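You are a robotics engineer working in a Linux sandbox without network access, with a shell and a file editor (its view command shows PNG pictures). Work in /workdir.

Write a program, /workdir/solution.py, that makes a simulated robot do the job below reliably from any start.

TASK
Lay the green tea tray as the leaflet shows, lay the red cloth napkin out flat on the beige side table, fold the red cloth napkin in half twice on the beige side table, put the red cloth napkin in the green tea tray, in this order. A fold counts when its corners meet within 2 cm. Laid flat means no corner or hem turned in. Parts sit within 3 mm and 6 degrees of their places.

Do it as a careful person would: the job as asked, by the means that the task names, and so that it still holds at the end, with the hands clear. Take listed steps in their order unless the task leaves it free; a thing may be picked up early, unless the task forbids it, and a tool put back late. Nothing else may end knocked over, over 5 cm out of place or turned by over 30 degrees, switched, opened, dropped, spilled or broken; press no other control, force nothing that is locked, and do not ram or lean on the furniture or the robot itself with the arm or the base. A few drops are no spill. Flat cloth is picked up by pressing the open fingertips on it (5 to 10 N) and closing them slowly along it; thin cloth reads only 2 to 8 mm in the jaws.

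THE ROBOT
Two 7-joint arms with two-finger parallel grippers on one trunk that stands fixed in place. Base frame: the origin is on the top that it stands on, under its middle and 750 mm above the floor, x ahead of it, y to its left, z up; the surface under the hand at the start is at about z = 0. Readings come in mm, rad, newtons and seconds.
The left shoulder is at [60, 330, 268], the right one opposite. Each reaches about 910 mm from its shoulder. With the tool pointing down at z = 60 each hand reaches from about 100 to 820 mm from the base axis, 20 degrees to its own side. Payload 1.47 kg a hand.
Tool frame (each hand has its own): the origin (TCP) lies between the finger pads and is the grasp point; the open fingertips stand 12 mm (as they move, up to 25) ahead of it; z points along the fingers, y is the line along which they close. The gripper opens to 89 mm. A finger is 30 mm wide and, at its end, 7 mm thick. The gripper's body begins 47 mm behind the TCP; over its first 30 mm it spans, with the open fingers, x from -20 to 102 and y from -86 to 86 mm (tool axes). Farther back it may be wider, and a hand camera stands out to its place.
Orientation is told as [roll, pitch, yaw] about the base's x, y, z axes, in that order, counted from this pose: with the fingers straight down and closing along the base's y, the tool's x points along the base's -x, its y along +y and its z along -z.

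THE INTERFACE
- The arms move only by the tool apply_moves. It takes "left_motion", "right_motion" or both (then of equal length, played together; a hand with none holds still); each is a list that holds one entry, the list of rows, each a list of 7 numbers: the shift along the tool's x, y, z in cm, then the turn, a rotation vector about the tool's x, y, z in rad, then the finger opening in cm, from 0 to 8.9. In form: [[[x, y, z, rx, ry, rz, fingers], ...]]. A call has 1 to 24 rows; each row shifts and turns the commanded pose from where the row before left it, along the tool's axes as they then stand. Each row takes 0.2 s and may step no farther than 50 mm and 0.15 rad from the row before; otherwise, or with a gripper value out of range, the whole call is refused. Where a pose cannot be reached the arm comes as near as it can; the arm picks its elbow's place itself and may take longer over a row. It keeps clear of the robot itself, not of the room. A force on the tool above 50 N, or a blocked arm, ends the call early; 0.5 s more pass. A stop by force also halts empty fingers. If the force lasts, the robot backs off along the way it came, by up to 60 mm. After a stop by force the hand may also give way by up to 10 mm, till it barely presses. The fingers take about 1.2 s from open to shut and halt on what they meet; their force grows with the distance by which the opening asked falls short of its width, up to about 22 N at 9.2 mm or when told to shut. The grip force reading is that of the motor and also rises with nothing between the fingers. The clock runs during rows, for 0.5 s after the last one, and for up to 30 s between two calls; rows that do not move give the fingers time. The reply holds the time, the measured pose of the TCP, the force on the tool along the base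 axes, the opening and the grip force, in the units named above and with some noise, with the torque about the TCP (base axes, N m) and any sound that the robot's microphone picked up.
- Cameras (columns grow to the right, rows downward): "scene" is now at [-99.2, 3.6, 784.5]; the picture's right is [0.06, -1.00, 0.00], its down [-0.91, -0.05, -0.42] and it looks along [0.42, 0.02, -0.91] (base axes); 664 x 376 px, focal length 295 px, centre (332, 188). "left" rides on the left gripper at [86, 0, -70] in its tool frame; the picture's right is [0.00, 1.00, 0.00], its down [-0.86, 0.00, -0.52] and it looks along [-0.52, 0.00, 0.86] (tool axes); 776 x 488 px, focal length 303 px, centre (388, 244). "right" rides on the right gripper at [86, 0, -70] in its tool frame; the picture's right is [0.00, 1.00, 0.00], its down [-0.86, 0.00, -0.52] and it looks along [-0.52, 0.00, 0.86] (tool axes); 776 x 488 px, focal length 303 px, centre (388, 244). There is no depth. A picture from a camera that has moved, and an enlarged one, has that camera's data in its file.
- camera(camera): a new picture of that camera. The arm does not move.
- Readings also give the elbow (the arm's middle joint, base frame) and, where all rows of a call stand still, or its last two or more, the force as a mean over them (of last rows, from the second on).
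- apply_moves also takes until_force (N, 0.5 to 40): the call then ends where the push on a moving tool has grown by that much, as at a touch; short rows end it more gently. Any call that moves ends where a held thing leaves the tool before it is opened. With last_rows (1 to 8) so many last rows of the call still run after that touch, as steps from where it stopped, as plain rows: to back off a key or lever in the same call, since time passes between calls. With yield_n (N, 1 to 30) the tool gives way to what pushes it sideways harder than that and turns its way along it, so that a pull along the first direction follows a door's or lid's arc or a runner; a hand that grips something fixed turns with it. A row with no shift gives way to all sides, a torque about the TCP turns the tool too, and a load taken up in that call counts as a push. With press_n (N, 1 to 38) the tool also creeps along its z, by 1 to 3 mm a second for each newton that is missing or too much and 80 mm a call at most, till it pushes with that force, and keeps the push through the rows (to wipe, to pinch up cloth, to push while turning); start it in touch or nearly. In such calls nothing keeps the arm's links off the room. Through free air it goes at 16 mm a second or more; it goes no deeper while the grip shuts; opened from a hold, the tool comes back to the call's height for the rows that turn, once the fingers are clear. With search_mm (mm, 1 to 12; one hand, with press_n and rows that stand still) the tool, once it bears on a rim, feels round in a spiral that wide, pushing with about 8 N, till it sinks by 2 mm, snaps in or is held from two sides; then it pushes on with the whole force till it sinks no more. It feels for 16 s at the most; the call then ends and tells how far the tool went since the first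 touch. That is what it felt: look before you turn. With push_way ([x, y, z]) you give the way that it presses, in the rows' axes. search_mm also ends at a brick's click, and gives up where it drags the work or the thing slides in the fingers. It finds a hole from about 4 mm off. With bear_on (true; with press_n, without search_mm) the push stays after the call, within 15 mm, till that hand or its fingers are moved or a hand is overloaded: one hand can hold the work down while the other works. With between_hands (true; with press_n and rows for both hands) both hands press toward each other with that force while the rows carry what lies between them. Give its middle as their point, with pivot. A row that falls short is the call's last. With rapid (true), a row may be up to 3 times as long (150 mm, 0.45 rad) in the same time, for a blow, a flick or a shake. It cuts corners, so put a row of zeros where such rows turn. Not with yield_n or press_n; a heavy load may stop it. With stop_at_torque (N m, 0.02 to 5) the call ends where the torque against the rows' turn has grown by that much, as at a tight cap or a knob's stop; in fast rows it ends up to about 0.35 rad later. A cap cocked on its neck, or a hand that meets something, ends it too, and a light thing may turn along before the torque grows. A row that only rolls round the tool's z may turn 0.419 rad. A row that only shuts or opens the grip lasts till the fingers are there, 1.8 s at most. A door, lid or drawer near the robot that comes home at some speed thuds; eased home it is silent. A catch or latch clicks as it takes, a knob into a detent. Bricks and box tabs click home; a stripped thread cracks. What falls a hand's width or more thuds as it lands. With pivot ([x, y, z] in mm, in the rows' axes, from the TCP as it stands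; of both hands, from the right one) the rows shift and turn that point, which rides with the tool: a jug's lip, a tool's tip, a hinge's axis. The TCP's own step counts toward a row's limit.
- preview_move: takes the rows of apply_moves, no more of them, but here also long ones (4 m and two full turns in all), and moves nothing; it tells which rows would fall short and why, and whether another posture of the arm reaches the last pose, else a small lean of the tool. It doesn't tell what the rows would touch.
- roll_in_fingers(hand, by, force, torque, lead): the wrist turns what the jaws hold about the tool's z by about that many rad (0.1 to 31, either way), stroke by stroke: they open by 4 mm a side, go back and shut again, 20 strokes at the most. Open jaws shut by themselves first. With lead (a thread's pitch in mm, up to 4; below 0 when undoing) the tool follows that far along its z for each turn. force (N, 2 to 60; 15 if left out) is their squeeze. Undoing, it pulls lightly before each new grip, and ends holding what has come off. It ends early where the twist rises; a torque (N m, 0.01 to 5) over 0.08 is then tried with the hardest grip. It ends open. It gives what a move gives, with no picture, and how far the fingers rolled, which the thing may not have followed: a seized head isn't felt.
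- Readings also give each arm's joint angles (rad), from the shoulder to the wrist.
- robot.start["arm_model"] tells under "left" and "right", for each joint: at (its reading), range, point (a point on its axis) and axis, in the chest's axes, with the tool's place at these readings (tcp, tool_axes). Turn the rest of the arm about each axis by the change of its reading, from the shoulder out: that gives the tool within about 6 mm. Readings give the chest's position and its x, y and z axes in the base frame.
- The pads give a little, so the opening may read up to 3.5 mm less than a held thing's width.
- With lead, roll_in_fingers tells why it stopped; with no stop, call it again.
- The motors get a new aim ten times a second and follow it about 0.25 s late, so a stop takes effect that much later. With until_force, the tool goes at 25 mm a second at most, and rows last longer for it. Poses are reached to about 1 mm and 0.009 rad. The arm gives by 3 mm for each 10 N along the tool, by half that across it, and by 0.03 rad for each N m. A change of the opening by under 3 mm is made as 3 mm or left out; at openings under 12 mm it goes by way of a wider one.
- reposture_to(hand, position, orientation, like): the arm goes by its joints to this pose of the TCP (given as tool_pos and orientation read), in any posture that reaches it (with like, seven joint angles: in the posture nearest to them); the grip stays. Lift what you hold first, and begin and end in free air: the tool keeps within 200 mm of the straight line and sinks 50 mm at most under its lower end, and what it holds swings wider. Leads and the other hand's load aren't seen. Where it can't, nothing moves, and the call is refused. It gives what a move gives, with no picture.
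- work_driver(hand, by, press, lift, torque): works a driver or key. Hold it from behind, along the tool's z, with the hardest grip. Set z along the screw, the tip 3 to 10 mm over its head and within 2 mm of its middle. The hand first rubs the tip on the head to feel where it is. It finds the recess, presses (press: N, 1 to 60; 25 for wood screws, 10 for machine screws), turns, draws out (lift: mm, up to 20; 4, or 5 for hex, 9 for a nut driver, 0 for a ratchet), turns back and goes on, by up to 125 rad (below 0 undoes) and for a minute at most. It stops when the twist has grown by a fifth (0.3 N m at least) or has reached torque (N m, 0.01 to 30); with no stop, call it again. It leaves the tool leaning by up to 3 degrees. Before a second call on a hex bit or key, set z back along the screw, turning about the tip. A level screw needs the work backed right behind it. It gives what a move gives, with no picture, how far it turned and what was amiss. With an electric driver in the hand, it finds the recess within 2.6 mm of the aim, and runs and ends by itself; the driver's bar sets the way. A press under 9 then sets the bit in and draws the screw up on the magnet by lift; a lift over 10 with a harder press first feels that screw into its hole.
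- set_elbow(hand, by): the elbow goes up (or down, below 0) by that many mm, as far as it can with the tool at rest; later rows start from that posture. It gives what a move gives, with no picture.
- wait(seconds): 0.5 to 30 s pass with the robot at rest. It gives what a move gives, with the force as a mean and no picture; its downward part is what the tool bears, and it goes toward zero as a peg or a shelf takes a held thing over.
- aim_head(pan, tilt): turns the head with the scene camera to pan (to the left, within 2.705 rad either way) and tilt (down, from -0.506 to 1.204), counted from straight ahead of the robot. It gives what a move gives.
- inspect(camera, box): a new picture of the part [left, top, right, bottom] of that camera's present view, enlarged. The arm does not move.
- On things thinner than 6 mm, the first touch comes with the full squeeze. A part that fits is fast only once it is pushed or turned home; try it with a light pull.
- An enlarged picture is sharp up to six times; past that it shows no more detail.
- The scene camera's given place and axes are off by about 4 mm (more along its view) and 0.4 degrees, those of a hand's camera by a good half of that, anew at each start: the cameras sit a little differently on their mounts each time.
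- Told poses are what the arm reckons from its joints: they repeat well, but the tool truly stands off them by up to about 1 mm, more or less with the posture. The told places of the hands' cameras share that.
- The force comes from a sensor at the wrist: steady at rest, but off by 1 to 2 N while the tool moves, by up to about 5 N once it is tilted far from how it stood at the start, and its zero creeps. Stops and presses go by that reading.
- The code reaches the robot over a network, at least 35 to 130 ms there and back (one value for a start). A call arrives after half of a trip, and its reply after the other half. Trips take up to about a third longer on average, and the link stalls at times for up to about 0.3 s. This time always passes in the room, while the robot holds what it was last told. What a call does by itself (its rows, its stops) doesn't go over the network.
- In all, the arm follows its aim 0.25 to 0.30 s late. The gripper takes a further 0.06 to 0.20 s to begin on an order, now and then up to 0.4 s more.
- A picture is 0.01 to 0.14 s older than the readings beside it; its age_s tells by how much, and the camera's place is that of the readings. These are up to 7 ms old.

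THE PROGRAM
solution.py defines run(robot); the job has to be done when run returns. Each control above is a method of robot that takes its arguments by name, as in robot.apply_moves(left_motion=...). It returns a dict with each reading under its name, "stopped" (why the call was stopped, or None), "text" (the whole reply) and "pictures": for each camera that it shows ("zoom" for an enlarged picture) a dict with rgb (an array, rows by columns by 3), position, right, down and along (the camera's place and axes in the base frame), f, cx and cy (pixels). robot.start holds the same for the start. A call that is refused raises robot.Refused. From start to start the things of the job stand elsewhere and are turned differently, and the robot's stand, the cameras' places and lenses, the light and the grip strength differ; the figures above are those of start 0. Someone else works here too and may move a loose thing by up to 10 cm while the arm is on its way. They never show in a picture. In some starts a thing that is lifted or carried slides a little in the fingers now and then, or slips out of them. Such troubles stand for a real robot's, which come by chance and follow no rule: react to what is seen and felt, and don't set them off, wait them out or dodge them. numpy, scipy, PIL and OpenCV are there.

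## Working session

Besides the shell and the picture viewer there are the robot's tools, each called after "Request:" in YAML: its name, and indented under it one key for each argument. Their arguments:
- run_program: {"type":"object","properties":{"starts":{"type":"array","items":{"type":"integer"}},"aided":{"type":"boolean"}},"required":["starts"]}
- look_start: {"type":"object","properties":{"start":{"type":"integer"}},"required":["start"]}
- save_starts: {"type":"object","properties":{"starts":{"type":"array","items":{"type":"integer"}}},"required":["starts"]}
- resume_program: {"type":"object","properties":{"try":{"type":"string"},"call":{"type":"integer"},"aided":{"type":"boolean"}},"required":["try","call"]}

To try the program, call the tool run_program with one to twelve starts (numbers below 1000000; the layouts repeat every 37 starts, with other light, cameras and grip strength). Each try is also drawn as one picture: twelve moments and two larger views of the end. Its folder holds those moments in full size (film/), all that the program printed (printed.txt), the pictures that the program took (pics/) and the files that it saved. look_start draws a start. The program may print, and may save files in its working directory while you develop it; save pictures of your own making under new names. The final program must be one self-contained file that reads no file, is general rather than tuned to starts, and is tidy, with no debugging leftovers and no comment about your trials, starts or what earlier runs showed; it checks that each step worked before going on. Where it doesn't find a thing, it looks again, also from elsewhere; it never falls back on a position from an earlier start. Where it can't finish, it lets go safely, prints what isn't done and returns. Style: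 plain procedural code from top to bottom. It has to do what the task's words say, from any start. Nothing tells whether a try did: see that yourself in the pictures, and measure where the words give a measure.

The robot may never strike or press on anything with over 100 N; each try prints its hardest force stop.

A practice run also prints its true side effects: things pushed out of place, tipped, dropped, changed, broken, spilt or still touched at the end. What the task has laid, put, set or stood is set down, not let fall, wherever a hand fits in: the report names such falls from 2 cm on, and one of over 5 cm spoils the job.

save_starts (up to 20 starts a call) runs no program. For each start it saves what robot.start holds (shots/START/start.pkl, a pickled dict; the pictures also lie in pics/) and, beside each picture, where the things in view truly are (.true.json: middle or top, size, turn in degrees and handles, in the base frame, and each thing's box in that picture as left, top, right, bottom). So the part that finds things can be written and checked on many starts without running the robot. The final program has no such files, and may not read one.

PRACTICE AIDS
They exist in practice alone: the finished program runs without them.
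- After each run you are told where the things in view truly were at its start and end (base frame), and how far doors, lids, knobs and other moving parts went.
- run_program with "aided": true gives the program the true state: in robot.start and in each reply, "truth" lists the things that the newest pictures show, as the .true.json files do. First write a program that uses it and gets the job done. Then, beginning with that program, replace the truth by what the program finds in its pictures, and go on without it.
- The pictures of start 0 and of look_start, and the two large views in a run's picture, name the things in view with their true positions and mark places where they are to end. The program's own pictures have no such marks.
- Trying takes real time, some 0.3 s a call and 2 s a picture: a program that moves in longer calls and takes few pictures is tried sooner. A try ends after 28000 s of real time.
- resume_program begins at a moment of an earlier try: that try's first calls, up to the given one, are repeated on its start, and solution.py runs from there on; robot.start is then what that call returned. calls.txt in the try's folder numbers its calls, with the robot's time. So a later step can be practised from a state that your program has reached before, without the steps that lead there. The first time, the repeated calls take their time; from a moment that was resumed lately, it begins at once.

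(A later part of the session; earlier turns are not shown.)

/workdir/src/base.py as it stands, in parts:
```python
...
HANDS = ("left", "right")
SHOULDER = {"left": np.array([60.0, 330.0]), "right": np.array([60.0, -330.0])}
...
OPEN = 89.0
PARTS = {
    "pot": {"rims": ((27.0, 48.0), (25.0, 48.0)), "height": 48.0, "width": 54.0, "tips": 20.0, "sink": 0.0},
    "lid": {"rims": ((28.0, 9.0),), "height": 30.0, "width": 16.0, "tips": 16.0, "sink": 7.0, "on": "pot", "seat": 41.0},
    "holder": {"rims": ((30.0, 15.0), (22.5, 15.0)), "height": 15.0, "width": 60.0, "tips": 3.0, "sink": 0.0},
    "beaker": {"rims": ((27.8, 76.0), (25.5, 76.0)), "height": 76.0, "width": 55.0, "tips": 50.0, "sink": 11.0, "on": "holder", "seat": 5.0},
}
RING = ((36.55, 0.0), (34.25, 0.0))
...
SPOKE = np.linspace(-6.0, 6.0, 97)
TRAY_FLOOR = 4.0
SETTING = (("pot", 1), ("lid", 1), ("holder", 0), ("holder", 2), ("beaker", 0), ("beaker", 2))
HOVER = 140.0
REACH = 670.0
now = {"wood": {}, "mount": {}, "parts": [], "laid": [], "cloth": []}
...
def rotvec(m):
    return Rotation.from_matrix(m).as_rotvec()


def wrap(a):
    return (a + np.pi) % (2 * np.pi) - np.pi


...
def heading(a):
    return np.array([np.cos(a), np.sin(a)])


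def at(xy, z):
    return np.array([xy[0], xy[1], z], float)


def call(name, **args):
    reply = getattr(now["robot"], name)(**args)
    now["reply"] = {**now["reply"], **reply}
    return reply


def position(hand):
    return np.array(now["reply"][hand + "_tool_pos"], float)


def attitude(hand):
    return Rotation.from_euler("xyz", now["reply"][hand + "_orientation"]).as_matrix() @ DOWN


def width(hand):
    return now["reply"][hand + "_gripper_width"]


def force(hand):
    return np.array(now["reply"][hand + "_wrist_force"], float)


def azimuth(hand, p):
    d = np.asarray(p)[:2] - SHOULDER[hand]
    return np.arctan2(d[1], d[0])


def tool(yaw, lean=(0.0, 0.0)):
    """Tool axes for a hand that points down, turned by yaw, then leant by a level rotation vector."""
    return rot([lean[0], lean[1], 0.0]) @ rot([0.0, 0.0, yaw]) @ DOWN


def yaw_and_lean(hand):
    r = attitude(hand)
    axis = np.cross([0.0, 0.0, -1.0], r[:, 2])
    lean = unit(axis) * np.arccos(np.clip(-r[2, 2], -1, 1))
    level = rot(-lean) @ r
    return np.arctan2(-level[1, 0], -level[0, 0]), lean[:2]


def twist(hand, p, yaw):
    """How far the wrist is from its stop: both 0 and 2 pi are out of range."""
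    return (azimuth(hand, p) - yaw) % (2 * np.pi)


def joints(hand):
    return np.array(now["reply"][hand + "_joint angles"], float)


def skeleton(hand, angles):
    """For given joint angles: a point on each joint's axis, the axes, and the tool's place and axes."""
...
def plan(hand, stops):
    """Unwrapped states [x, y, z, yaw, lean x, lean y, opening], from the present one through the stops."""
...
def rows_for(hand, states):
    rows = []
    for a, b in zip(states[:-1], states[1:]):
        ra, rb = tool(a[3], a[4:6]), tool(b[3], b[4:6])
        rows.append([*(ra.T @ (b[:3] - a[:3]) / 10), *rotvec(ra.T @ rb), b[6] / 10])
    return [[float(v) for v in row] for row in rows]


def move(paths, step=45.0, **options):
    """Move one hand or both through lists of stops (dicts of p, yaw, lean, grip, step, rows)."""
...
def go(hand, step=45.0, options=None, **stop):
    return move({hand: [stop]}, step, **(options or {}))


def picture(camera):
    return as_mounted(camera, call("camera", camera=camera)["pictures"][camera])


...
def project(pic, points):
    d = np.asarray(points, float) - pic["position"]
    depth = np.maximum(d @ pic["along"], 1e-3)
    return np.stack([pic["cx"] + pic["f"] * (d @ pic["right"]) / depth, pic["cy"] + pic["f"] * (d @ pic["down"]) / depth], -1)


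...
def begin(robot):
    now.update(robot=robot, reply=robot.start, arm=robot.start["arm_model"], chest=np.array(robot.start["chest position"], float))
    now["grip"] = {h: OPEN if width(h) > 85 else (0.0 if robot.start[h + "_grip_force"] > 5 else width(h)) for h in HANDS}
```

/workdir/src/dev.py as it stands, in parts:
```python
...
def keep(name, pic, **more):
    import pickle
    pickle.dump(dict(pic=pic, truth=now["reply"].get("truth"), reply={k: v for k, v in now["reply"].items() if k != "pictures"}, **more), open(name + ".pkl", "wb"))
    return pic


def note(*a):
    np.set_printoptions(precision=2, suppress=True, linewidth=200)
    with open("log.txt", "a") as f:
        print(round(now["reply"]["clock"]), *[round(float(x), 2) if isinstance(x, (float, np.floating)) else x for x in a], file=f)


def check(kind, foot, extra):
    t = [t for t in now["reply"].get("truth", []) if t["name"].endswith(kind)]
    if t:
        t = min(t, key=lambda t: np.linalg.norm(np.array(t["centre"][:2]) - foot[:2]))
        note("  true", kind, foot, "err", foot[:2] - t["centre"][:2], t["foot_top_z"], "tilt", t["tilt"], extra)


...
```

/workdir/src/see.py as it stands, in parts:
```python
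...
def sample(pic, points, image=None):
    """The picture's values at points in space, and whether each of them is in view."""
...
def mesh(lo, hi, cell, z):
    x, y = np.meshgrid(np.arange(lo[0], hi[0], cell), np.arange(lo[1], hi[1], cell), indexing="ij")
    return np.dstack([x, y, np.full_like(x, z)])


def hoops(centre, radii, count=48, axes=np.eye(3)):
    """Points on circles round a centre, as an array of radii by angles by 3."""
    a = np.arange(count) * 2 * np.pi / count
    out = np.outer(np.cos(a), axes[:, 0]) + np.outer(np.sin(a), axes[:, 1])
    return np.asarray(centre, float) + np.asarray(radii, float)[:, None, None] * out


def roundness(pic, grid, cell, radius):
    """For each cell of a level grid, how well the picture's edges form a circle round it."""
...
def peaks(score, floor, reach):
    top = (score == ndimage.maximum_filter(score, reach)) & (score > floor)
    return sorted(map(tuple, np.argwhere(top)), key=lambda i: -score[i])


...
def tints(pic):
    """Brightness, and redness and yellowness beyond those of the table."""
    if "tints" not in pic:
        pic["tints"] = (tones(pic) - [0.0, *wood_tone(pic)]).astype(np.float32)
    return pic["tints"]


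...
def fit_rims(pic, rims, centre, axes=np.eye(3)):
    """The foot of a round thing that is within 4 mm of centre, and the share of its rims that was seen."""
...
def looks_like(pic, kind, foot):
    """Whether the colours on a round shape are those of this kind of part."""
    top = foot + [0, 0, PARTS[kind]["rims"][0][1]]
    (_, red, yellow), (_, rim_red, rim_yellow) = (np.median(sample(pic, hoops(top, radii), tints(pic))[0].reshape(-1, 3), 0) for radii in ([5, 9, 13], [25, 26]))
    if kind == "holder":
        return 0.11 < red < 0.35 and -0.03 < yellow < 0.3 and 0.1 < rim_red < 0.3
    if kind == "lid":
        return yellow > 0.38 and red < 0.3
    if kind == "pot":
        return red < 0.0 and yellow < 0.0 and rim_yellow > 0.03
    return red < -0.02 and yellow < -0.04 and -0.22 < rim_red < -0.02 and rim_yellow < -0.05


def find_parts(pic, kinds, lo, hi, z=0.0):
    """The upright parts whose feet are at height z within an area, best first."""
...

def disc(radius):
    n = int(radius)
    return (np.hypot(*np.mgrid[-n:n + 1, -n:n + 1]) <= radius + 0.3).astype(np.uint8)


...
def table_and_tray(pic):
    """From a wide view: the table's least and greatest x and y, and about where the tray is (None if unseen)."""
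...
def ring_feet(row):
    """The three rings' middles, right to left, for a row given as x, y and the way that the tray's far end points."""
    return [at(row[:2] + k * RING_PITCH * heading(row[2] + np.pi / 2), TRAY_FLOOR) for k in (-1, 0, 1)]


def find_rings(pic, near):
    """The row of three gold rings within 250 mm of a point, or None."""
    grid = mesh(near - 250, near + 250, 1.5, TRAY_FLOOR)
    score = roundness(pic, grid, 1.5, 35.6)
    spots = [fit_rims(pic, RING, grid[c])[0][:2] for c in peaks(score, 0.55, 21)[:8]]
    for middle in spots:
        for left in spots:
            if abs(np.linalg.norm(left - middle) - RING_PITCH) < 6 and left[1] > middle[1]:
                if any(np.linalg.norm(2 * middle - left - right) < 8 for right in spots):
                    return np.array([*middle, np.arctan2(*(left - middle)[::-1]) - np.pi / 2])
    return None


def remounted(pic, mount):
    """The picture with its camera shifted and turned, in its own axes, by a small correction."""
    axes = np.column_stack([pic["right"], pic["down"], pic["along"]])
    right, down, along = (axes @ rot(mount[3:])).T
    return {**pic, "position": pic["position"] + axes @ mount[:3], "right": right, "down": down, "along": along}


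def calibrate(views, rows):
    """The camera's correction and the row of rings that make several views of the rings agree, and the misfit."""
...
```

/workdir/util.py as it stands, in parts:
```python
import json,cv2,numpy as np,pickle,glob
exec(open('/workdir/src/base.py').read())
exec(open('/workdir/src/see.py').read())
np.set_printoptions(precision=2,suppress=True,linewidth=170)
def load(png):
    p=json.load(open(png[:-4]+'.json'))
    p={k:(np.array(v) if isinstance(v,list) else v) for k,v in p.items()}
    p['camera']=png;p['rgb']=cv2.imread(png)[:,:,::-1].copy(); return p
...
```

```bash
cd /workdir && for s in 1 10 13; do echo == $s; python3 - <<E
import re
last=None
for l in open('runs/010_start$s/log.txt'):
    if 'TEXT' in l:
        items=[x for x in eval(l[l.index('['):]) if not any(w in x for w in ('hardest press','stops so far','stopped in row'))]
        if items and items!=last: print(l.split()[0],items)
        last=items
E
done | cut -c1-260 | head -40
cat > t4.py <<'E'
from util import *
for s,wall in ((10,486),(26,486),(36,536)):
    st=pickle.load(open(f'shots/{s}/start.pkl','rb'))
    now.update(arm=st['arm_model'],chest=np.array(st['chest position']),reply=st)
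    q0=joints('left')
    for spot in ([400,231,350],[430,130,380]):
        spot=np.array(spot,float); az=azimuth('left',spot); yaw=az+.7
        q1=np.array([-az,-.4,0,2.1,0,1.4,-(twist('left',spot,yaw)-np.pi)])
        print(s,q0,q1)
        for t in np.linspace(0,1,6):
            pts,ax,tcp,R=skeleton('left',q0+(q1-q0)*t)
            print('  ',tcp,R[:,2],round(wall-(pts[3][1]+78*ax[3][1]+48)))
    break
E
python3 t4.py
```

```text
== 1
16 ['the left forearm leant on something, up to 39 N']
65 ['the left forearm leant on something, up to 41 N']
258 ['the left forearm leant on something, up to 55 N']
285 ['the left forearm leant on something, up to 50 N']
== 10
45 ['the left forearm leant on something, up to 52 N']
70 ['the left forearm leant on something, up to 45 N']
74 ['right hand out of reach, approached as far as the arm can: row 15 (row 15: the arm would meet the other arm; short by 29.0 mm and 0.052 rad)']
97 ['left hand out of reach, approached as far as the arm can: row 3 (row 3: the arm would meet the other arm; short by 32.0 mm and 0.07 rad)']
98 ['left hand out of reach, approached as far as the arm can: row 1 (row 1: the arm would meet the other arm; short by 18.0 mm and 0.0 rad)']
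99 ['left hand out of reach, approached as far as the arm can: row 1 (row 1: the arm would meet the other arm; short by 4.0 mm and 0.0 rad)']
142 ['heard: thud']
143 ['left hand out of reach, approached as far as the arm can: row 1 (row 1: the arm would meet the other arm; short by 10.0 mm and 0.0 rad)']
144 ['left hand out of reach, approached as far as the arm can: row 1 (row 1: the arm would meet the other arm; short by 4.0 mm and 0.0 rad)']
147 ['the left forearm leant on something, up to 48 N']
159 ['the left forearm leant on something, up to 34 N']
== 13
10 [ 1.31  1.14 -2.16  1.92  0.93  1.91  2.29] [ 0.28 -0.4   0.    2.1   0.    1.4  -2.44]
   [467.2  341.99 327.29] [ 0.  0. -1.] 328
   [441.63 385.37 216.68] [-0.31 -0.22 -0.92] 233
   [416.8  358.28 163.77] [-0.48 -0.34 -0.81] 138
   [413.15 307.51 177.9 ] [-0.51 -0.32 -0.8 ] 63
   [420.38 262.87 246.69] [-0.34 -0.2  -0.92] 21
   [415.15 226.46 347.75] [ 0.04 -0.01 -1.  ] 15
10 [ 1.31  1.14 -2.16  1.92  0.93  1.91  2.29] [ 0.5  -0.4   0.    2.1   0.    1.4  -2.44]
   [467.2  341.99 327.29] [ 0.  0. -1.] 328
   [443.64 369.12 216.68] [-0.32 -0.21 -0.92] 238
   [417.91 327.92 163.77] [-0.51 -0.3  -0.81] 147
   [407.43 262.84 177.9 ] [-0.55 -0.25 -0.8 ] 75
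   [403.86 202.93 246.69] [-0.37 -0.14 -0.92] 27
   [385.37 153.96 347.75] [ 0.04 -0.02 -1.  ] 8
```

```bash
cd /workdir && python3 - <<'E'
from util import *
for s in (1,13):
    d=pickle.load(open(f'runs/010_start{s}/after_pot1.pkl','rb')); pic=d['pic']
    t=[t for t in d['truth'] if t['name'].endswith('pot')][0]; top=at(t['centre'],52)
    now['wood']={}
    print([np.median(sample(pic, hoops(top, radii), tints(pic))[0].reshape(-1, 3), 0) for radii in ([5, 9, 13], [25, 26],[20,22,24])], now['wood'])
E
cat > src/arm.py <<'E'

# ---------------------------------------------------------------- the arms in the room

def tips_ahead(gap):
    """How far the fingertips stand ahead of the TCP at an opening."""
    return 25.7 - 55.0 * (1 - np.sqrt(1 - ((gap / 2 - 8) / 55.0) ** 2))


def reach(hand, p):
    return np.linalg.norm(np.asarray(p)[:2] - SHOULDER[hand])


def turnable(hand, p, yaw, margin=0.3):
    return margin < twist(hand, p, yaw) < 2 * np.pi - margin


def wrist_travel(hand, p, yaw):
    return abs(twist(hand, p, yaw) - twist(hand, position(hand), yaw_and_lean(hand)[0]))


def easy_yaw(hand, p, wish=None):
    """A yaw at p that the wrist can take: near a wish if there is one, and with little turning."""
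    yaws = [y for y in np.arange(-np.pi, np.pi, 0.05) if turnable(hand, p, y, 0.5)]
    return min(yaws, key=lambda y: (0 if wish is None else abs(wrap(y - wish))) + 0.1 * wrist_travel(hand, p, y))


def follow(hand, angles, p, axes, swing=0.0):
    """The least change of the joints toward a nearby pose, with a swing of the elbow that leaves the tool alone."""
    points, pivots, tcp, tool_axes = skeleton(hand, angles)
    jacobian = np.vstack([np.cross(pivots, tcp - points).T / 300, pivots.T])
    idle = np.linalg.svd(jacobian)[2][-1]
    sideways = np.cross(pivots[:3], points[3] - points[:3]).T @ idle[:3] @ np.cross([0, 0, 1], tcp - points[0])
    error = np.r_[(p - tcp) / 300, rotvec(axes @ tool_axes.T)]
    return angles + np.linalg.pinv(jacobian, 0.02) @ error + swing * np.sign(sideways) * idle


def ease(hand, angles):
    """How well an arm stands: its forearm off the side wall, its elbow upright and its joints off their stops."""
    points, pivots, tcp, _ = skeleton(hand, angles)
    wall = now["table"][1][1] - (points[3][1] + FOREARM[0] * pivots[3][1] + FOREARM[1])
    aside = (points[3] - points[0])[:2] @ heading(azimuth(hand, tcp) + np.pi / 2)
    return min(wall, 25.0) - 0.05 * abs(aside) - 4 * abs(angles[2]) - 100 * max(abs(angles[6]) - 2.95, 0)


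def mind_elbow(hand, stops):
    """Before a move: swing the elbow to where the whole way through the stops is easiest."""
    states = plan(hand, stops)
    track = []
    for a, b in zip(states[:-1], states[1:]):
        track += list(np.linspace(a, b, int(max(np.linalg.norm(b[:3] - a[:3]) / 50, abs(b[3] - a[3]) / 0.3)) + 2)[1:])

    def merit(angles):
        values = []
        for s in track:
            angles = follow(hand, angles, s[:3], tool(s[3], s[4:6]))
            values.append(ease(hand, angles))
        return min(values)

    start = joints(hand)
    _, _, p, axes = skeleton(hand, start)
    choices = [(merit(start) + 4, None)]
    for swing in (-0.2, 0.2) if choices[0][0] < 24 else ():
        angles = start
        for k in range(1, 9):
            angles = follow(hand, follow(hand, angles, p, axes, swing), p, axes)
            sway = np.linalg.norm(skeleton(hand, (start + angles) / 2)[2] - p)
            if sway > 4 + 0.15 * max(p[2] - 80, 0) or ease(hand, angles) < min(ease(hand, start), 8):
                break
            choices.append((merit(angles) - 0.2 * k, angles))
    angles = max(choices, key=lambda c: c[0])[1]
    note("elbow", hand, choices[0][0] - 4, max(c[0] for c in choices), start, angles) if angles is not None or choices[0][0] < 14 else 0
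    if angles is not None:
        call("reposture_to", hand=hand, position=position(hand).tolist(), orientation=now["reply"][hand + "_orientation"], like=angles.tolist())


def straighten(hand):
    """Bring an elbow that leans far to one side back over the arm."""
    angles = joints(hand)
    if abs(angles[2]) > 1.3 and abs(angles[1]) > 0.5:
        side = 1 if hand == "right" else -1
        spot = np.array([460.0, -260.0 * side, 440.0])
        wrist = 2.3 * np.sign(angles[6])
        yaw = wrap(azimuth(hand, spot) - np.pi - side * wrist)
        rise(hand, spot[2])
        like = [side * azimuth(hand, spot), -0.2, 0.0, 1.7, 0.0, 1.6, wrist]
        call("reposture_to", hand=hand, position=spot.tolist(), orientation=[0.0, 0.0, float(yaw)], like=[float(v) for v in like])


def obstacles(but=None):
    """Everything that a hand might meet, as rows of x, y, radius and height."""
    lo, hi = now["table"]
    rows = [(*p["foot"][:2], 31.0, p["foot"][2] + PARTS[p["kind"]]["height"]) for p in now["parts"] + now["laid"] if p is not but]
    rows += [(*xy, 8.0, 60.0) for xy in now["cloth"]]
    rows += [(hi[0] + 15, y, 15.0, 2000.0) for y in np.arange(lo[1], hi[1], 15)]
    rows += [(x, hi[1] + 15, 15.0, 2000.0) for x in np.arange(-100, hi[0], 15)]
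    rows += [(*SHOULDER[h], 70.0, 330.0) for h in HANDS]
    if "row" in now:
        x, y = now["row"][:2]
        rows += [(x + 70 + 0.36 * z, y + d, 5.0, z + 25) for z in range(0, 260, 25) for d in range(-280, 290, 15)]
    return np.array(rows)


def room(p, yaw, gap, things):
    """The least level distance between a hand that points down and the things that reach up to it."""
    local = (things[:, :2] - p[:2]) @ tool(yaw)[:2, :2]
    boxes = ((-15, 15, gap / 2 + 9, -25), (-18, 18, gap / 2 + 28, 5), (-25, 104, 88, 42), (-42, 104, 88, 75))
    least = 100.0
    for back, front, half, rise in boxes:
        tall = things[:, 3] > p[2] + rise
        dx = np.maximum(back - local[tall, 0], local[tall, 0] - front)
        dy = abs(local[tall, 1]) - half
        distance = np.hypot(np.maximum(dx, 0), np.maximum(dy, 0)) + np.minimum(np.maximum(dx, dy), 0)
        least = np.min(distance - things[tall, 2], initial=least)
    return least


def roomy_yaw(hand, p, gap, things):
    yaws = [y for y in np.arange(-np.pi, np.pi, 0.1) if turnable(hand, p, y, 0.4)]
    return max(yaws, key=lambda y: min(room(p, y, gap, things), 25.0) - 2.5 * wrist_travel(hand, p, y))


def route(hand, p, yaw, **stop):
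    """Stops on the way to a pose; near the walls and the leaflet the hand draws back and does its turning in the open."""
    here, things = position(hand), obstacles()
    things = things[things[:, 3] > min(here[2], p[2]) + 42]
    direct = [dict(stop, p=p, yaw=yaw)]
    a, b = plan(hand, direct)
    rooms = [room(s[:3], s[3], OPEN, things) for s in np.linspace(a, b, 16)]
    if min(rooms) > min(rooms[0] - 3, rooms[-1] - 3, 20):
        return direct
    hi = now["table"][1]
    x_most = min(hi[0] - 190, now["row"][0] - 80 if "row" in now else hi[0])
    opens = [np.clip(q, [290, -2000, 0], [x_most if q[1] < hi[1] - 480 else hi[0] - 190, hi[1] - 160, 2000]) for q in (here, p)]
    opens[0][0] = opens[1][0] = min(opens[0][0], opens[1][0])
    return [{"p": opens[0]}, dict(stop, p=opens[1], turn=b[3] - a[3]), {"p": p}]


def travel(hand, p, yaw, then=(), **stop):
    """Go through free air to a pose, with the elbow set for the way there and for the stops that are to follow."""
    for _ in range(2):
        mind_elbow(hand, route(hand, p, yaw, **stop) + list(then))
        before = width(hand)
        move({hand: route(hand, p, yaw, **stop)})
        if np.linalg.norm(position(hand) - p) < 6 or ("grip" not in stop and width(hand) < before - 3):
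            return
    raise RuntimeError(f"the {hand} arm is held up on its way")


def rise(hand, z):
    if position(hand)[2] < z - 3:
        go(hand, p=at(position(hand), z))


def park(hand):
    """Take a hand out of the other's way and out of the head camera's sight of the table's middle."""
    spot = np.array([400.0, min(now["table"][1][1] - 190, 520.0), 320.0]) if hand == "left" else np.array([330.0, -470.0, 320.0])
    if np.linalg.norm(position(hand) - spot) > 10:
        rise(hand, HOVER)
        travel(hand, spot, easy_yaw(hand, spot), lean=(0, 0))


def take_turn(hand):
    """Park the other hand, so that this one has the table to itself."""
    park("left" if hand == "right" else "right")
E
cat > src/tray.py <<'E'

# ---------------------------------------------------------------- the tea things

def find_table_and_tray():
    """Look round with the head; returns about where the tray is."""
    extents, tray = [], None
    for pan, tilt in ((0.0, 1.1), (0.35, 1.0), (-0.35, 1.0), (-0.6, 1.15)):
        call("aim_head", pan=pan, tilt=tilt)
        table, spot = table_and_tray(picture("scene"))
        extents += list(table or [])
        tray = spot if tray is None else tray
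        if extents and tray is not None and np.ptp(extents, axis=0)[1] > 750:
            break
    if not extents or tray is None:
        raise RuntimeError("the table and the tray were not found")
    now["table"] = np.min(extents, 0), np.max(extents, 0)
    return tray


def find_row(near):
    """Find the rings with the right hand's camera, and correct that camera by views from both ends of the row."""
    views, rows = [], []
    rise("right", 170.0)
    for yaw, shift, z in ((1.3, (-20, 0), 170), (-1.3, (-20, 0), 170), (-0.9, (-100, 40), 260), (0.9, (-100, -40), 260)):
        near = rows[0][:2] if rows else near
        spot = at(near + shift, z)
        travel("right", spot, easy_yaw("right", spot, yaw))
        pic = picture("right")
        row = find_rings(pic, near)
        if row is not None:
            views.append(remounted(pic, -now["mount"].get("right", np.zeros(6))))
            rows.append(row)
            now["row"] = row
        if len(views) >= 2:
            mount, row, misfit = calibrate(views, rows)
            note("calibrated", mount, row, misfit)
            if misfit < 0.35:
                now["mount"]["right"], now["row"] = mount, row
                break
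    if not rows:
        raise RuntimeError("the tray's rings were not found")


def on_tray(xy, margin=0.0):
    """Whether points lie within the tray's outline, widened by a margin."""
    x, y, way = now["row"]
    d = np.asarray(xy)[..., :2] - [x, y]
    return (abs(d @ heading(way) + RING_AHEAD) < TRAY[0] + margin) & (abs(d @ heading(way + np.pi / 2)) < TRAY[1] + margin)


def wanted(kind):
    return [k for k, _ in SETTING].count(kind) - [p["kind"] for p in now["laid"]].count(kind)


def notice(pic):
    """Bring the list of parts that are yet to be laid up to date; returns those seen in this picture."""
    lo, hi = now["table"]
    near = pic["position"][:2]
    span = 1.6 * pic["position"][2]
    lo, hi = np.maximum([60, lo[1]], near - span), np.minimum(hi, near + span)
    seen = [p for p in find_parts(pic, PARTS, lo, hi) if all(np.linalg.norm(p["foot"][:2] - q["foot"][:2]) > 50 for q in now["laid"])]
    seen = [p for p in seen if p["score"] > 0.6 and (p["foot"][0] < now["row"][0] + 50 or p["foot"][1] > now["row"][1] + 140)]
    for p in seen:
        if on_tray(p["foot"]):
            p["foot"] = fit_rims(pic, PARTS[p["kind"]]["rims"], at(p["foot"], TRAY_FLOOR))[0]
    unseen = [p for p in now["parts"] if all(np.linalg.norm(p["foot"] - q["foot"]) > 40 for q in seen)]
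    unseen.sort(key=lambda p: -np.linalg.norm(project(pic, p["foot"]) - [pic["cx"], pic["cy"] - 60]))
    now["parts"] = [p for kind in PARTS for p in [q for q in seen + unseen if q["kind"] == kind][:wanted(kind)]]
    grid = mesh(lo, hi, 12.0, 20.0)
    values, visible = sample(pic, grid, tints(pic))
    red = grid[visible & (values[..., 1] > 0.5)][:, :2]
    hidden = [xy for xy in now["cloth"] if not sample(pic, at(xy, 20.0)[None])[1][0]]
    now["cloth"] = hidden + list(red)
    return seen


def survey(kind=None):
    """Look over the table until the parts that are still wanted, or one of the given kind, are known."""
    hi, row = now["table"][1], now["row"]
    for hand, spot, wish in (("left", (hi[0] - 300, hi[1] - 210, 370), 0.0), ("left", (hi[0] - 300, hi[1] - 420, 370), 0.0),
                             ("left", (hi[0] - 330, hi[1] - 300, 370), -1.6), ("left", (hi[0] - 330, hi[1] - 300, 370), 1.6),
                             ("right", (row[0] - 110, row[1] + 250, 330), 1.2), ("right", (row[0] - 110, row[1], 300), 1.2)):
        take_turn(hand)
        rise(hand, HOVER)
        travel(hand, np.array(spot), easy_yaw(hand, spot, wish), grip=OPEN)
        notice(picture(hand))
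        kinds = [p["kind"] for p in now["parts"]]
        if kind in kinds or all(kinds.count(k) == wanted(k) for k in PARTS):
            return True
    return False


def holds(hand, kind):
    return abs(width(hand) - PARTS[kind]["width"]) < 5


def take(hand, kind, foot, yaw, gap, lift=22.0):
    """From above a part: go down round it, grip it and lift it a little. Returns where its foot is in the tool's axes."""
    shape = PARTS[kind]
    z = foot[2] + shape["tips"] + tips_ahead(shape["width"])
    move({hand: [{"p": at(foot, position(hand)[2]), "yaw": yaw, "grip": gap}, {"p": at(foot, foot[2] + shape["height"] + 32)}]})
    blocked = go(hand, p=at(foot, z), step=5, options={"until_force": 6.0})["stopped"]
    if not blocked:
        offset = attitude(hand).T @ (foot - position(hand))
        go(hand, grip=shape["width"] + 3.0)
        go(hand, grip=max(shape["width"] - 12.0, 0.0))
        if holds(hand, kind):
            go(hand, p=position(hand) + [0, 0, lift], step=12)
        if holds(hand, kind):
            return offset * [1, 0, 1]
    note("take failed", blocked, width(hand))
    let_go(hand, gap)
    return None


def let_go(hand, gap):
    go(hand, grip=gap)
    p = position(hand)
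    move({hand: [{"p": p + [0, 0, 20], "step": 10}, {"p": at(p, max(HOVER, p[2] + 60))}]})


def pick(hand, part):
    """Pick up a part after looking again from right above it. Returns its foot in the tool's axes, or None."""
    kind = part["kind"]
    gap = min(PARTS[kind]["width"] + 22.0, OPEN)
    grasp = part["foot"] + [0, 0, PARTS[kind]["tips"] + tips_ahead(gap)]
    take_turn(hand)
    yaw = roomy_yaw(hand, grasp, gap, obstacles(but=part))
    rise(hand, HOVER)
    travel(hand, at(grasp, HOVER), yaw, then=[{"p": grasp}], grip=OPEN)
    seen = [p for p in notice(picture(hand)) if p["kind"] == kind and np.linalg.norm(p["foot"] - part["foot"]) < 15]
    now["parts"] = [p for p in now["parts"] if p is not part and not any(p is q for q in seen)]
    if not seen:
        return None
    check(kind, seen[0]["foot"], room(at(seen[0]["foot"], grasp[2]), yaw, gap, obstacles()))
    offset = take(hand, kind, seen[0]["foot"], yaw, gap)
    if offset is None:
        notice(picture(hand))
    return offset


def carry(hand, kind, offset, xy, yaw, height):
    """Carry a part to a point, no higher than the things along the way ask for. Returns whether it is still held."""
    here, things = position(hand), obstacles()
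    things = things[things[:, 3] < 100]
    line = np.vstack([np.linspace(a, b, 20) for a, b in pairs([s[:2] for s in plan(hand, route(hand, at(xy, here[2]), yaw))])])
    near = np.linalg.norm(things[:, None, :2] - line, axis=-1).min(1) - things[:, 2]
    under = max(np.max(things[near < 75, 3], initial=0.0), np.max(things[near < 140, 3], initial=0.0) - offset[2] - 42)
    z = max(under + 18, height) + offset[2]
    go(hand, p=at(here, z), step=25)
    if holds(hand, kind):
        travel(hand, at(xy, z), yaw)
    return holds(hand, kind)


def set_down(hand, kind, offset, foot):
    """Lower a held part until it stands at foot. Returns how far above that it met something (None: it is gone)."""
    p = foot - attitude(hand) @ offset
    go(hand, p=p + [0, 0, 4], step=4, options={"until_force": 4.0})
    if not now["reply"]["stopped"]:
        go(hand, p=p - [0, 0, 6], step=1.0, options={"until_force": 3.0})
    return position(hand)[2] - p[2] if holds(hand, kind) else None


def look_for_lost(hand):
    """After a part has left the fingers: look at where it was."""
    note("LOST", position(hand))
    go(hand, p=at(position(hand), HOVER + 60), grip=OPEN)
    notice(keep("lost%d" % now["reply"]["clock"], picture(hand)))


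def stand_aside(hand, kind, offset):
    """Stand a held part on a free spot that both hands reach."""
    things, row = obstacles(), now["row"]
    best = np.array([390.0, max(row[1] + 280, -60.0)])
    spots = mesh(best - [90, 50], best + [110, 130], 20.0, 0.0).reshape(-1, 3)
    spots = [s for s in spots if max(reach(h, s) for h in HANDS) < REACH - 30]
    spot = max(spots, key=lambda s: min((np.linalg.norm(things[:, :2] - s[:2], axis=1) - things[:, 2]).min(), 140) - 0.05 * np.linalg.norm(s[:2] - best))
    yaw = roomy_yaw(hand, at(spot, offset[2]), OPEN, things)
    if carry(hand, kind, offset, spot[:2], yaw, 22.0 if hand == "left" else 38.0):
        go(hand, p=at(spot, offset[2] + 18), step=20)
        if set_down(hand, kind, offset, spot) is not None:
            now["parts"].append({"kind": kind, "foot": spot, "score": 1.0})
            return let_go(hand, min(PARTS[kind]["width"] + 22.0, OPEN))
    look_for_lost(hand)


def fetch(kind):
    """Get a part of this kind into the right hand; returns its foot in the tool's axes."""
    for _ in range(10):
        part = min((p for p in now["parts"] if p["kind"] == kind), key=lambda p: reach("right", p["foot"]), default=None)
        if part is None:
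            if not survey(kind):
                raise RuntimeError(f"no upright {kind} was found")
            continue
        hand = "right" if part["foot"][1] < now["row"][1] + 470 and reach("right", part["foot"]) < REACH else "left"
        offset = pick(hand, part)
        if offset is not None and hand == "right":
            return offset
        if offset is not None:
            stand_aside("left", kind, offset)
    raise RuntimeError(f"the {kind} could not be picked up")


def ring_yaw(ring):
    """The fingers close across the row, and the camera is on the side away from the pot."""
    return now["row"][2] + (np.pi / 2 if ring == 0 else -np.pi / 2)


def seat(kind, ring):
    """Where a part's foot belongs: on its ring, or between that and the middle of the part under it."""
    under = [p["off"] for p in now["laid"] if p["ring"] == ring and p["kind"] == PARTS[kind].get("on")]
    return ring_feet(now["row"])[ring] + at(0.7 * under[0] if under else (0, 0), PARTS[kind]["seat"])


def seat_held(kind, ring, offset):
    """From above its place, set the right hand's part down there; if it does not go home, stand it aside."""
    foot = seat(kind, ring)
    top = foot - attitude("right") @ offset + [0, 0, PARTS[kind]["sink"] + 5]
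    move({"right": [{"p": at(top, position("right")[2]), "step": 30}, {"p": top, "step": 15}]})
    high = set_down("right", kind, offset, foot) if holds("right", kind) else None
    note("set down", kind, high, force("right"))
    if high is None:
        look_for_lost("right")
    elif high > (2.2 if "on" in PARTS[kind] else 9.0):
        go("right", p=top + [0, 0, 10], step=10)
        stand_aside("right", kind, offset + [0, 0, 2])
    else:
        let_go("right", PARTS[kind]["width"] + 9.0)
        return True
    return False


def place(kind, ring, offset):
    """Carry the right hand's part to its place, if the tray still lies as it did. Returns whether it was let go there."""
    front = ring_feet(now["row"])[ring][:2] - 100 * heading(now["row"][2])
    if not carry("right", kind, offset, front, ring_yaw(ring), 40.0):
        look_for_lost("right")
        return False
    pic = picture("right")
    fits = [(*fit_rims(pic, RING, foot), foot) for foot in ring_feet(now["row"])]
    note("front", [(seen[:2] - foot[:2], round(share, 2)) for seen, share, foot in fits])
    if not any(share > 0.35 and np.linalg.norm(seen - foot) < 3 for seen, share, foot in fits):
        stand_aside("right", kind, offset)
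        look_at_tray_again()
        return False
    rise("right", seat(kind, ring)[2] + PARTS[kind]["sink"] + 15 + offset[2])
    return seat_held(kind, ring, offset)


def look_at_tray_again():
    park("right")
    find_row(find_table_and_tray() + RING_AHEAD * heading(0.0))
    for part in now["laid"]:
        part["foot"] = at(ring_feet(now["row"])[part["ring"]], part["foot"][2])


def sight(kind, ring):
    """From above a ring: the foot of the part on it, and how far that is off the ring's middle; None if it is not there."""
    for _ in range(2):
        foot, yaw = seat(kind, ring), ring_yaw(ring)
        travel("right", at(foot - 45 * tool(yaw)[:, 0], HOVER + 15), yaw)
        pic = keep("sight%d" % now["reply"]["clock"], picture("right"))
        middle, share = fit_rims(pic, RING, ring_feet(now["row"])[ring])
        if share > 0.3:
            seen = find_near(pic, kind, foot, 22.0)
            note("sight", kind, (middle - ring_feet(now["row"])[ring])[:2], share, seen if seen is None else (seen - middle)[:2])
            check(kind, ring_feet(now["row"])[ring], "vs ring")
            return None if seen is None else (seen, (seen - middle)[:2])
        look_at_tray_again()
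    return None


def true_up(kind, ring):
    """Measure a part against its ring, and take and set it again while it is off. Returns how far off it stays."""
    for allowed in (1.6, 1.8, 2.1, 2.6):
        seen = sight(kind, ring)
        if seen is None:
            notice(picture("right"))
            return None
        foot, off = seen
        if np.linalg.norm(off) < allowed:
            return off
        now["row"][:2] += foot[:2] - off - ring_feet(now["row"])[ring][:2]
        offset = take("right", kind, foot, ring_yaw(ring), PARTS[kind]["width"] + 12.0, PARTS[kind]["sink"] + 5)
        if offset is not None and not seat_held(kind, ring, offset):
            return None
    raise RuntimeError(f"the {kind} does not sit on its place")


def lay(kind, ring):
    for _ in range(6):
        off = true_up(kind, ring) if place(kind, ring, fetch(kind)) else None
        if off is not None:
            return now["laid"].append({"kind": kind, "ring": ring, "foot": seat(kind, ring), "off": off})
    raise RuntimeError(f"the {kind} could not be set on its place")


def lay_tray():
    for hand in HANDS:
        straighten(hand)
    find_row(find_table_and_tray() + RING_AHEAD * heading(0.0))
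    survey()
    for kind, ring in SETTING:
        lay(kind, ring)
E
python3 - <<'E'
s=open('/workdir/src/base.py').read()
s=s.replace('"tips": 20.0, "sink": 0.0}','"tips": 20.0, "sink": 0.0, "seat": 0.0}').replace('"tips": 3.0, "sink": 0.0}','"tips": 3.5, "sink": 0.0, "seat": 0.0}')
s=s.replace('TRAY_FLOOR = 4.0\n','RING_AHEAD = 107.5\nTRAY = (157.5, 125.0)\nTRAY_FLOOR = 4.0\nFOREARM = (78.0, 48.0)\n')
s=s.replace('''def call(name''','''def pairs(items):
    return zip(items[:-1], items[1:])


def call(name''',1)
s=s.replace("zip(states[:-1], states[1:])","pairs(states)")
open('/workdir/src/base.py','w').write(s)
s=open('/workdir/src/arm.py').read().replace("zip(states[:-1], states[1:])","pairs(states)"); open('/workdir/src/arm.py','w').write(s)
s=open('/workdir/src/see.py').read()
s=s.replace('''def disc(radius):''','''def find_near(pic, kind, foot, span):
    """The foot of an upright part that is known to stand within a span of a point, or None."""
    rims = PARTS[kind]["rims"]
    grid = mesh(foot[:2] - span - 36, foot[:2] + span + 36, 1.5, foot[2] + rims[0][1])
    score = np.mean([roundness(pic, grid, 1.5, r) for r, _ in rims], 0)
    best = peaks(score * (np.linalg.norm(grid[..., :2] - foot[:2], axis=-1) < span), 0.6, 21)
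    return fit_rims(pic, rims, at(grid[best[0]], foot[2]))[0] if best else None


def disc(radius):''')
s=s.replace("for c in peaks(score, 0.55, 21)[:8]]","for c in peaks(score, 0.42, 21)[:10]]")
open('/workdir/src/see.py','w').write(s)
E
cat > build.sh <<'E'
#!/bin/bash
cd /workdir; cat src/base.py src/see.py src/arm.py src/tray.py $(ls src/cloth.py 2>/dev/null) src/dev.py ${1:-exp.py} > solution.py; python3 -m py_compile solution.py
E
```

```text
[array([ 5.29, -0.16, -0.32], dtype=float32), array([ 5.45, -0.08, -0.21], dtype=float32), array([ 5.07, -0.05, -0.1 ], dtype=float32)] {}
[array([ 5.09, -0.06, -0.23], dtype=float32), array([ 5.39, -0.06, -0.08], dtype=float32), array([4.88, 0.02, 0.04], dtype=float32)] {}
```

```bash
cd /workdir && python3 - <<'E'
s=open('/workdir/src/tray.py').read()
s=s.replace('''def seat_held(kind, ring, offset):
    """From above its place, set the right hand's part down there; if it does not go home, stand it aside."""
    foot = seat(kind, ring)
''','''def seat_held(kind, foot, offset):
    """From above its place, set the right hand's part down there; if it does not go home, stand it aside."""
''')
s=s.replace("    return seat_held(kind, ring, offset)\n","    return seat_held(kind, seat(kind, ring), offset)\n")
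s=s.replace('''        now["row"][:2] += foot[:2] - off - ring_feet(now["row"])[ring][:2]
''','''        shift = foot[:2] - off - ring_feet(now["row"])[ring][:2]
''')
s=s.replace("not seat_held(kind, ring, offset):","not seat_held(kind, seat(kind, ring) + at(shift, 0.0), offset):")
open('/workdir/src/tray.py','w').write(s)
s=open('/workdir/src/see.py').read()
s=s.replace('''        return red < 0.0 and yellow < 0.0 and rim_yellow > 0.03
''','''        wall_yellow = np.percentile(sample(pic, hoops(top, [23]), tints(pic))[0][..., 2], 75)
        return red < 0.0 and yellow < 0.0 and (rim_yellow > 0.03 or wall_yellow > 0.25)
''')
open('/workdir/src/see.py','w').write(s)
E
cat > exp.py <<'E'


def run(robot):
    begin(robot)
    try:
        lay_tray()
    except RuntimeError as e:
        print("FAILED", e)
        return
    park("right")
    park("left")
    call("aim_head", pan=0.5, tilt=1.15)
    keep("scene_nap", picture("scene"))
    c = np.mean(now["cloth"], 0)
    hand = "right" if reach("right", c) < 690 else "left"
    take_turn(hand)
    spot = at(np.minimum(np.maximum(c + [70, -40], [300, -500]), [600, now["table"][1][1] - 170]), 260)
    travel(hand, spot, easy_yaw(hand, spot, 0.0))
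    keep("napkin", picture(hand))
    print("done", now["reply"]["clock"])
E
./build.sh; cat > side.sh <<'E'
#!/bin/bash
# summary of newest run's logs
p=${1:-$(ls -dt runs/* | head -1 | cut -d_ -f1)}
for d in ${p}_start*; do echo "== $d"; grep -E "${G:-STOP|TEXT|LOST|failed|calibrated}" $d/log.txt | cut -c1-${W:-200}; done
E
chmod +x side.sh
```

```text
(no output)
```

Request:
run_program:
  starts: [2,10,20,25,36,31]
  aided: true

```text
start 2: the program ran to its end; ended at 362 s after 242 calls; force stops 0; side effects: none; picture: runs/012_start2/film.png
truly, at the start (base frame, mm): wooden cup holder middle [394.0, 416.0, 8.0], turned -95.0 degrees; white tea beaker middle [663.0, 183.0, 38.0], turned -81.0 degrees; wooden cup holder middle [434.0, 253.0, 8.0], turned -144.0 degrees; white tea beaker middle [650.0, 344.0, 38.0], turned 70.0 degrees; brass sugar pot middle [401.0, 145.0, 24.0], turned -94.0 degrees; sugar pot lid middle [567.0, 171.0, 15.0], turned -111.0 degrees; red cloth napkin middle [244.0, 211.0, 25.0], its own corners [[282.0, 228.0, 1.0], [317.0, 132.0, 1.0], [291.0, 229.0, 40.0], [139.0, 255.0, 2.0]], 19% lying open; beige side table top [347.0, -104.0, 0.0], turned -90.0 degrees; tea tray top [372.0, -434.0, 4.0], turned -90.0 degrees; green tea tray middle [372.0, -434.0, 10.0], turned -90.0 degrees
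truly, at the end (base frame, mm): wooden cup holder middle [479.0, -356.0, 12.0], turned -35.0 degrees; white tea beaker middle [481.0, -513.0, 47.0], turned 13.0 degrees; wooden cup holder middle [480.0, -513.0, 12.0], turned -64.0 degrees; white tea beaker middle [480.0, -355.0, 47.0], turned 142.0 degrees; brass sugar pot middle [480.0, -434.0, 28.0], turned 172.0 degrees; sugar pot lid middle [480.0, -434.0, 60.0], turned 156.0 degrees; red cloth napkin middle [244.0, 211.0, 25.0], its own corners [[282.0, 228.0, 1.0], [317.0, 132.0, 1.0], [291.0, 229.0, 40.0], [139.0, 255.0, 2.0]], 19% lying open; beige side table top [347.0, -104.0, 0.0], turned -90.0 degrees; tea tray top [373.0, -434.0, 4.0], turned -90.0 degrees
done 361.8

start 10: the program ran to its end; ended at 235 s after 155 calls; force stops 0; side effects: none; picture: runs/012_start10/film.png
truly, at the start (base frame, mm): wooden cup holder middle [537.0, 354.0, 8.0], turned 144.0 degrees; white tea beaker middle [432.0, 131.0, 38.0], turned 16.0 degrees; wooden cup holder middle [407.0, 293.0, 8.0], turned 83.0 degrees; white tea beaker middle [638.0, 207.0, 38.0], turned 172.0 degrees; brass sugar pot middle [656.0, 362.0, 24.0], turned -154.0 degrees; sugar pot lid middle [523.0, 149.0, 15.0], turned -73.0 degrees; red cloth napkin middle [287.0, 264.0, 18.0], its own corners [[317.0, 267.0, 1.0], [325.0, 148.0, 1.0], [349.0, 195.0, 24.0], [242.0, 373.0, 1.0]], 24% lying open; beige side table top [347.0, -104.0, 0.0], turned -90.0 degrees; tea tray top [372.0, -434.0, 4.0], turned -90.0 degrees; green tea tray middle [372.0, -434.0, 10.0], turned -90.0 degrees; tea tray leaflet middle [647.0, -461.0, 133.0], turned -89.0 degrees
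truly, at the end (base frame, mm): wooden cup holder middle [537.0, 354.0, 8.0], turned 144.0 degrees; white tea beaker middle [432.0, 131.0, 38.0], turned 16.0 degrees; wooden cup holder middle [477.0, -513.0, 12.0], turned 165.0 degrees; white tea beaker middle [638.0, 207.0, 38.0], turned 172.0 degrees; brass sugar pot middle [474.0, -435.0, 28.0], turned 84.0 degrees; sugar pot lid middle [474.0, -435.0, 60.0], turned -161.0 degrees; red cloth napkin middle [287.0, 264.0, 18.0], its own corners [[317.0, 267.0, 1.0], [325.0, 148.0, 1.0], [349.0, 195.0, 24.0], [242.0, 373.0, 1.0]], 24% lying open; beige side table top [347.0, -104.0, 0.0], turned -90.0 degrees; tea tray top [367.0, -433.0, 4.0], turned -91.0 degrees; tea tray leaflet middle [647.0, -461.0, 133.0], turned -89.0 degrees; green tea tray middle [367.0, -433.0, 10.0], turned -91.0 degrees
FAILED the holder does not sit on its place

start 20: the program ran to its end; ended at 430 s after 262 calls; force stops 0; side effects: none; picture: runs/012_start20/film.png
truly, at the start (base frame, mm): wooden cup holder middle [544.0, 463.0, 8.0], turned -49.0 degrees; white tea beaker middle [443.0, 308.0, 38.0], turned 24.0 degrees; wooden cup holder middle [430.0, 486.0, 8.0], turned -66.0 degrees; white tea beaker middle [434.0, 624.0, 38.0], turned 46.0 degrees; brass sugar pot middle [606.0, 608.0, 24.0], turned -59.0 degrees; sugar pot lid middle [659.0, 368.0, 15.0], turned -98.0 degrees; red cloth napkin middle [252.0, 461.0, 21.0], its own corners [[285.0, 460.0, 1.0], [306.0, 356.0, 2.0], [291.0, 445.0, 47.0], [230.0, 585.0, 1.0]], 18% lying open; beige side table top [347.0, 96.0, 0.0], turned -90.0 degrees; tea tray top [372.0, -234.0, 4.0], turned -90.0 degrees; tea tray leaflet middle [644.0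, -273.0, 133.0], turned -89.0 degrees; green tea tray middle [372.0, -234.0, 10.0], turned -90.0 degrees
truly, at the end (base frame, mm): wooden cup holder middle [480.0, -156.0, 12.0], turned 45.0 degrees; white tea beaker middle [482.0, -314.0, 47.0], turned 137.0 degrees; wooden cup holder middle [481.0, -314.0, 12.0], turned 13.0 degrees; white tea beaker middle [481.0, -155.0, 47.0], turned 106.0 degrees; brass sugar pot middle [481.0, -234.0, 28.0], turned 180.0 degrees; sugar pot lid middle [481.0, -234.0, 60.0], turned -180.0 degrees; red cloth napkin middle [252.0, 461.0, 21.0], its own corners [[285.0, 460.0, 1.0], [306.0, 356.0, 2.0], [291.0, 445.0, 47.0], [230.0, 585.0, 1.0]], 18% lying open; beige side table top [347.0, 96.0, 0.0], turned -90.0 degrees; tea tray top [373.0, -234.0, 4.0], turned -90.0 degrees; green tea tray middle [373.0, -234.0, 10.0], turned -90.0 degrees; tea tray leaflet middle [644.0, -273.0, 133.0], turned -89.0 degrees
done 429.6

start 25: the program crashed; ended at 467 s after 327 calls; force stops 0; side effects: none; picture: runs/012_start25/film.png
truly, at the start (base frame, mm): wooden cup holder middle [439.0, 572.0, 8.0], turned -37.0 degrees; white tea beaker middle [675.0, 319.0, 38.0], turned 99.0 degrees; wooden cup holder middle [430.0, 419.0, 8.0], turned -84.0 degrees; white tea beaker middle [531.0, 444.0, 38.0], turned -103.0 degrees; brass sugar pot middle [531.0, 259.0, 24.0], turned 164.0 degrees; sugar pot lid middle [583.0, 344.0, 15.0], turned 17.0 degrees; red cloth napkin middle [281.0, 413.0, 23.0], its own corners [[319.0, 421.0, 1.0], [316.0, 309.0, 1.0], [334.0, 397.0, 43.0], [195.0, 525.0, 28.0]], 20% lying open; beige side table top [347.0, 46.0, 0.0], turned -90.0 degrees; tea tray top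 [372.0, -284.0, 4.0], turned -90.0 degrees; green tea tray middle [372.0, -284.0, 10.0], turned -90.0 degrees
truly, at the end (base frame, mm): wooden cup holder middle [478.0, -205.0, 12.0], turned 16.0 degrees; white tea beaker middle [479.0, -363.0, 47.0], turned -157.0 degrees; wooden cup holder middle [479.0, -364.0, 12.0], turned -15.0 degrees; white tea beaker middle [478.0, -204.0, 47.0], turned -32.0 degrees; brass sugar pot middle [477.0, -285.0, 28.0], turned 70.0 degrees; sugar pot lid middle [477.0, -285.0, 60.0], turned -82.0 degrees; red cloth napkin middle [281.0, 413.0, 23.0], its own corners [[319.0, 421.0, 1.0], [316.0, 309.0, 1.0], [334.0, 397.0, 43.0], [195.0, 525.0, 28.0]], 20% lying open; beige side table top [347.0, 46.0, 0.0], turned -90.0 degrees; tea tray top [369.0, -285.0, 4.0], turned -89.0 degrees; green tea tray middle [369.0, -285.0, 10.0], turned -89.0 degrees; tea tray leaflet middle [641.0, -339.0, 133.0], turned -90.0 degrees
  return _methods._mean(a, axis=axis, dtype=dtype,
  ret = ret.dtype.type(ret / rcount)
Traceback (most recent call last):
  File "solution.py", line 983, in run
    hand = "right" if reach("right", c) < 690 else "left"
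                      ~~~~~^^^^^^^^^^^^
  File "solution.py", line 447, in reach
    return np.linalg.norm(np.asarray(p)[:2] - SHOULDER[hand])
                          ~~~~~~~~~~~~~^^^^
IndexError: too many indices for array: array is 0-dimensional, but 1 were indexed

start 36: the program ran to its end; ended at 414 s after 264 calls; force stops 0; side effects: none; picture: runs/012_start36/film.png
truly, at the start (base frame, mm): wooden cup holder middle [383.0, 417.0, 8.0], turned 36.0 degrees; white tea beaker middle [559.0, 352.0, 38.0], turned 29.0 degrees; wooden cup holder middle [637.0, 231.0, 8.0], turned -99.0 degrees; white tea beaker middle [409.0, 298.0, 38.0], turned -10.0 degrees; brass sugar pot middle [359.0, 193.0, 24.0], turned -103.0 degrees; sugar pot lid middle [455.0, 212.0, 15.0], turned -90.0 degrees; red cloth napkin middle [224.0, 334.0, 21.0], its own corners [[254.0, 330.0, 1.0], [274.0, 222.0, 1.0], [289.0, 268.0, 10.0], [200.0, 451.0, 1.0]], 21% lying open; beige side table top [297.0, -54.0, 0.0], turned -90.0 degrees; tea tray top [322.0, -384.0, 4.0], turned -90.0 degrees; tea tray leaflet middle [602.0, -365.0, 133.0], turned -90.0 degrees; green tea tray middle [322.0, -384.0, 10.0], turned -90.0 degrees
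truly, at the end (base frame, mm): wooden cup holder middle [431.0, -304.0, 12.0], turned 97.0 degrees; white tea beaker middle [432.0, -304.0, 47.0], turned 101.0 degrees; wooden cup holder middle [433.0, -463.0, 12.0], turned -12.0 degrees; white tea beaker middle [435.0, -463.0, 47.0], turned 83.0 degrees; brass sugar pot middle [434.0, -383.0, 28.0], turned -179.0 degrees; sugar pot lid middle [434.0, -383.0, 60.0], turned -169.0 degrees; red cloth napkin middle [224.0, 334.0, 21.0], its own corners [[254.0, 330.0, 1.0], [274.0, 222.0, 1.0], [289.0, 268.0, 10.0], [200.0, 451.0, 1.0]], 21% lying open; beige side table top [297.0, -54.0, 0.0], turned -90.0 degrees; tea tray top [325.0, -385.0, 4.0], turned -90.0 degrees; green tea tray middle [325.0, -385.0, 10.0], turned -90.0 degrees; tea tray leaflet middle [602.0, -365.0, 133.0], turned -90.0 degrees
done 414.0

start 31: the program ran to its end; ended at 438 s after 275 calls; force stops 0; side effects: none; picture: runs/012_start31/film.png
truly, at the start (base frame, mm): wooden cup holder middle [549.0, 470.0, 8.0], turned -151.0 degrees; white tea beaker middle [472.0, 579.0, 38.0], turned 166.0 degrees; wooden cup holder middle [404.0, 451.0, 8.0], turned -173.0 degrees; white tea beaker middle [347.0, 336.0, 38.0], turned -91.0 degrees; brass sugar pot middle [368.0, 574.0, 24.0], turned -60.0 degrees; sugar pot lid middle [470.0, 352.0, 15.0], turned -104.0 degrees; red cloth napkin middle [231.0, 515.0, 21.0], its own corners [[247.0, 510.0, 0.0], [247.0, 400.0, 1.0], [270.0, 462.0, 1.0], [142.0, 632.0, 1.0]], 27% lying open; beige side table top [297.0, 96.0, 0.0], turned -90.0 degrees; tea tray top [322.0, -234.0, 4.0], turned -90.0 degrees; tea tray leaflet middle [593.0, -287.0, 133.0], turned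 -90.0 degrees; green tea tray middle [322.0, -234.0, 10.0], turned -90.0 degrees
truly, at the end (base frame, mm): wooden cup holder middle [433.0, -154.0, 12.0], turned -76.0 degrees; white tea beaker middle [433.0, -154.0, 47.0], turned -142.0 degrees; wooden cup holder middle [431.0, -314.0, 12.0], turned -105.0 degrees; white tea beaker middle [432.0, -314.0, 47.0], turned 13.0 degrees; brass sugar pot middle [432.0, -234.0, 28.0], turned 161.0 degrees; sugar pot lid middle [432.0, -235.0, 60.0], turned 165.0 degrees; red cloth napkin middle [231.0, 515.0, 21.0], its own corners [[247.0, 510.0, 0.0], [247.0, 400.0, 1.0], [270.0, 462.0, 1.0], [142.0, 632.0, 1.0]], 27% lying open; beige side table top [297.0, 96.0, 0.0], turned -90.0 degrees; tea tray top [325.0, -234.0, 4.0], turned -90.0 degrees; tea tray leaflet middle [593.0, -287.0, 133.0], turned -90.0 degrees; green tea tray middle [325.0, -234.0, 10.0], turned -90.0 degrees
done 437.7
```

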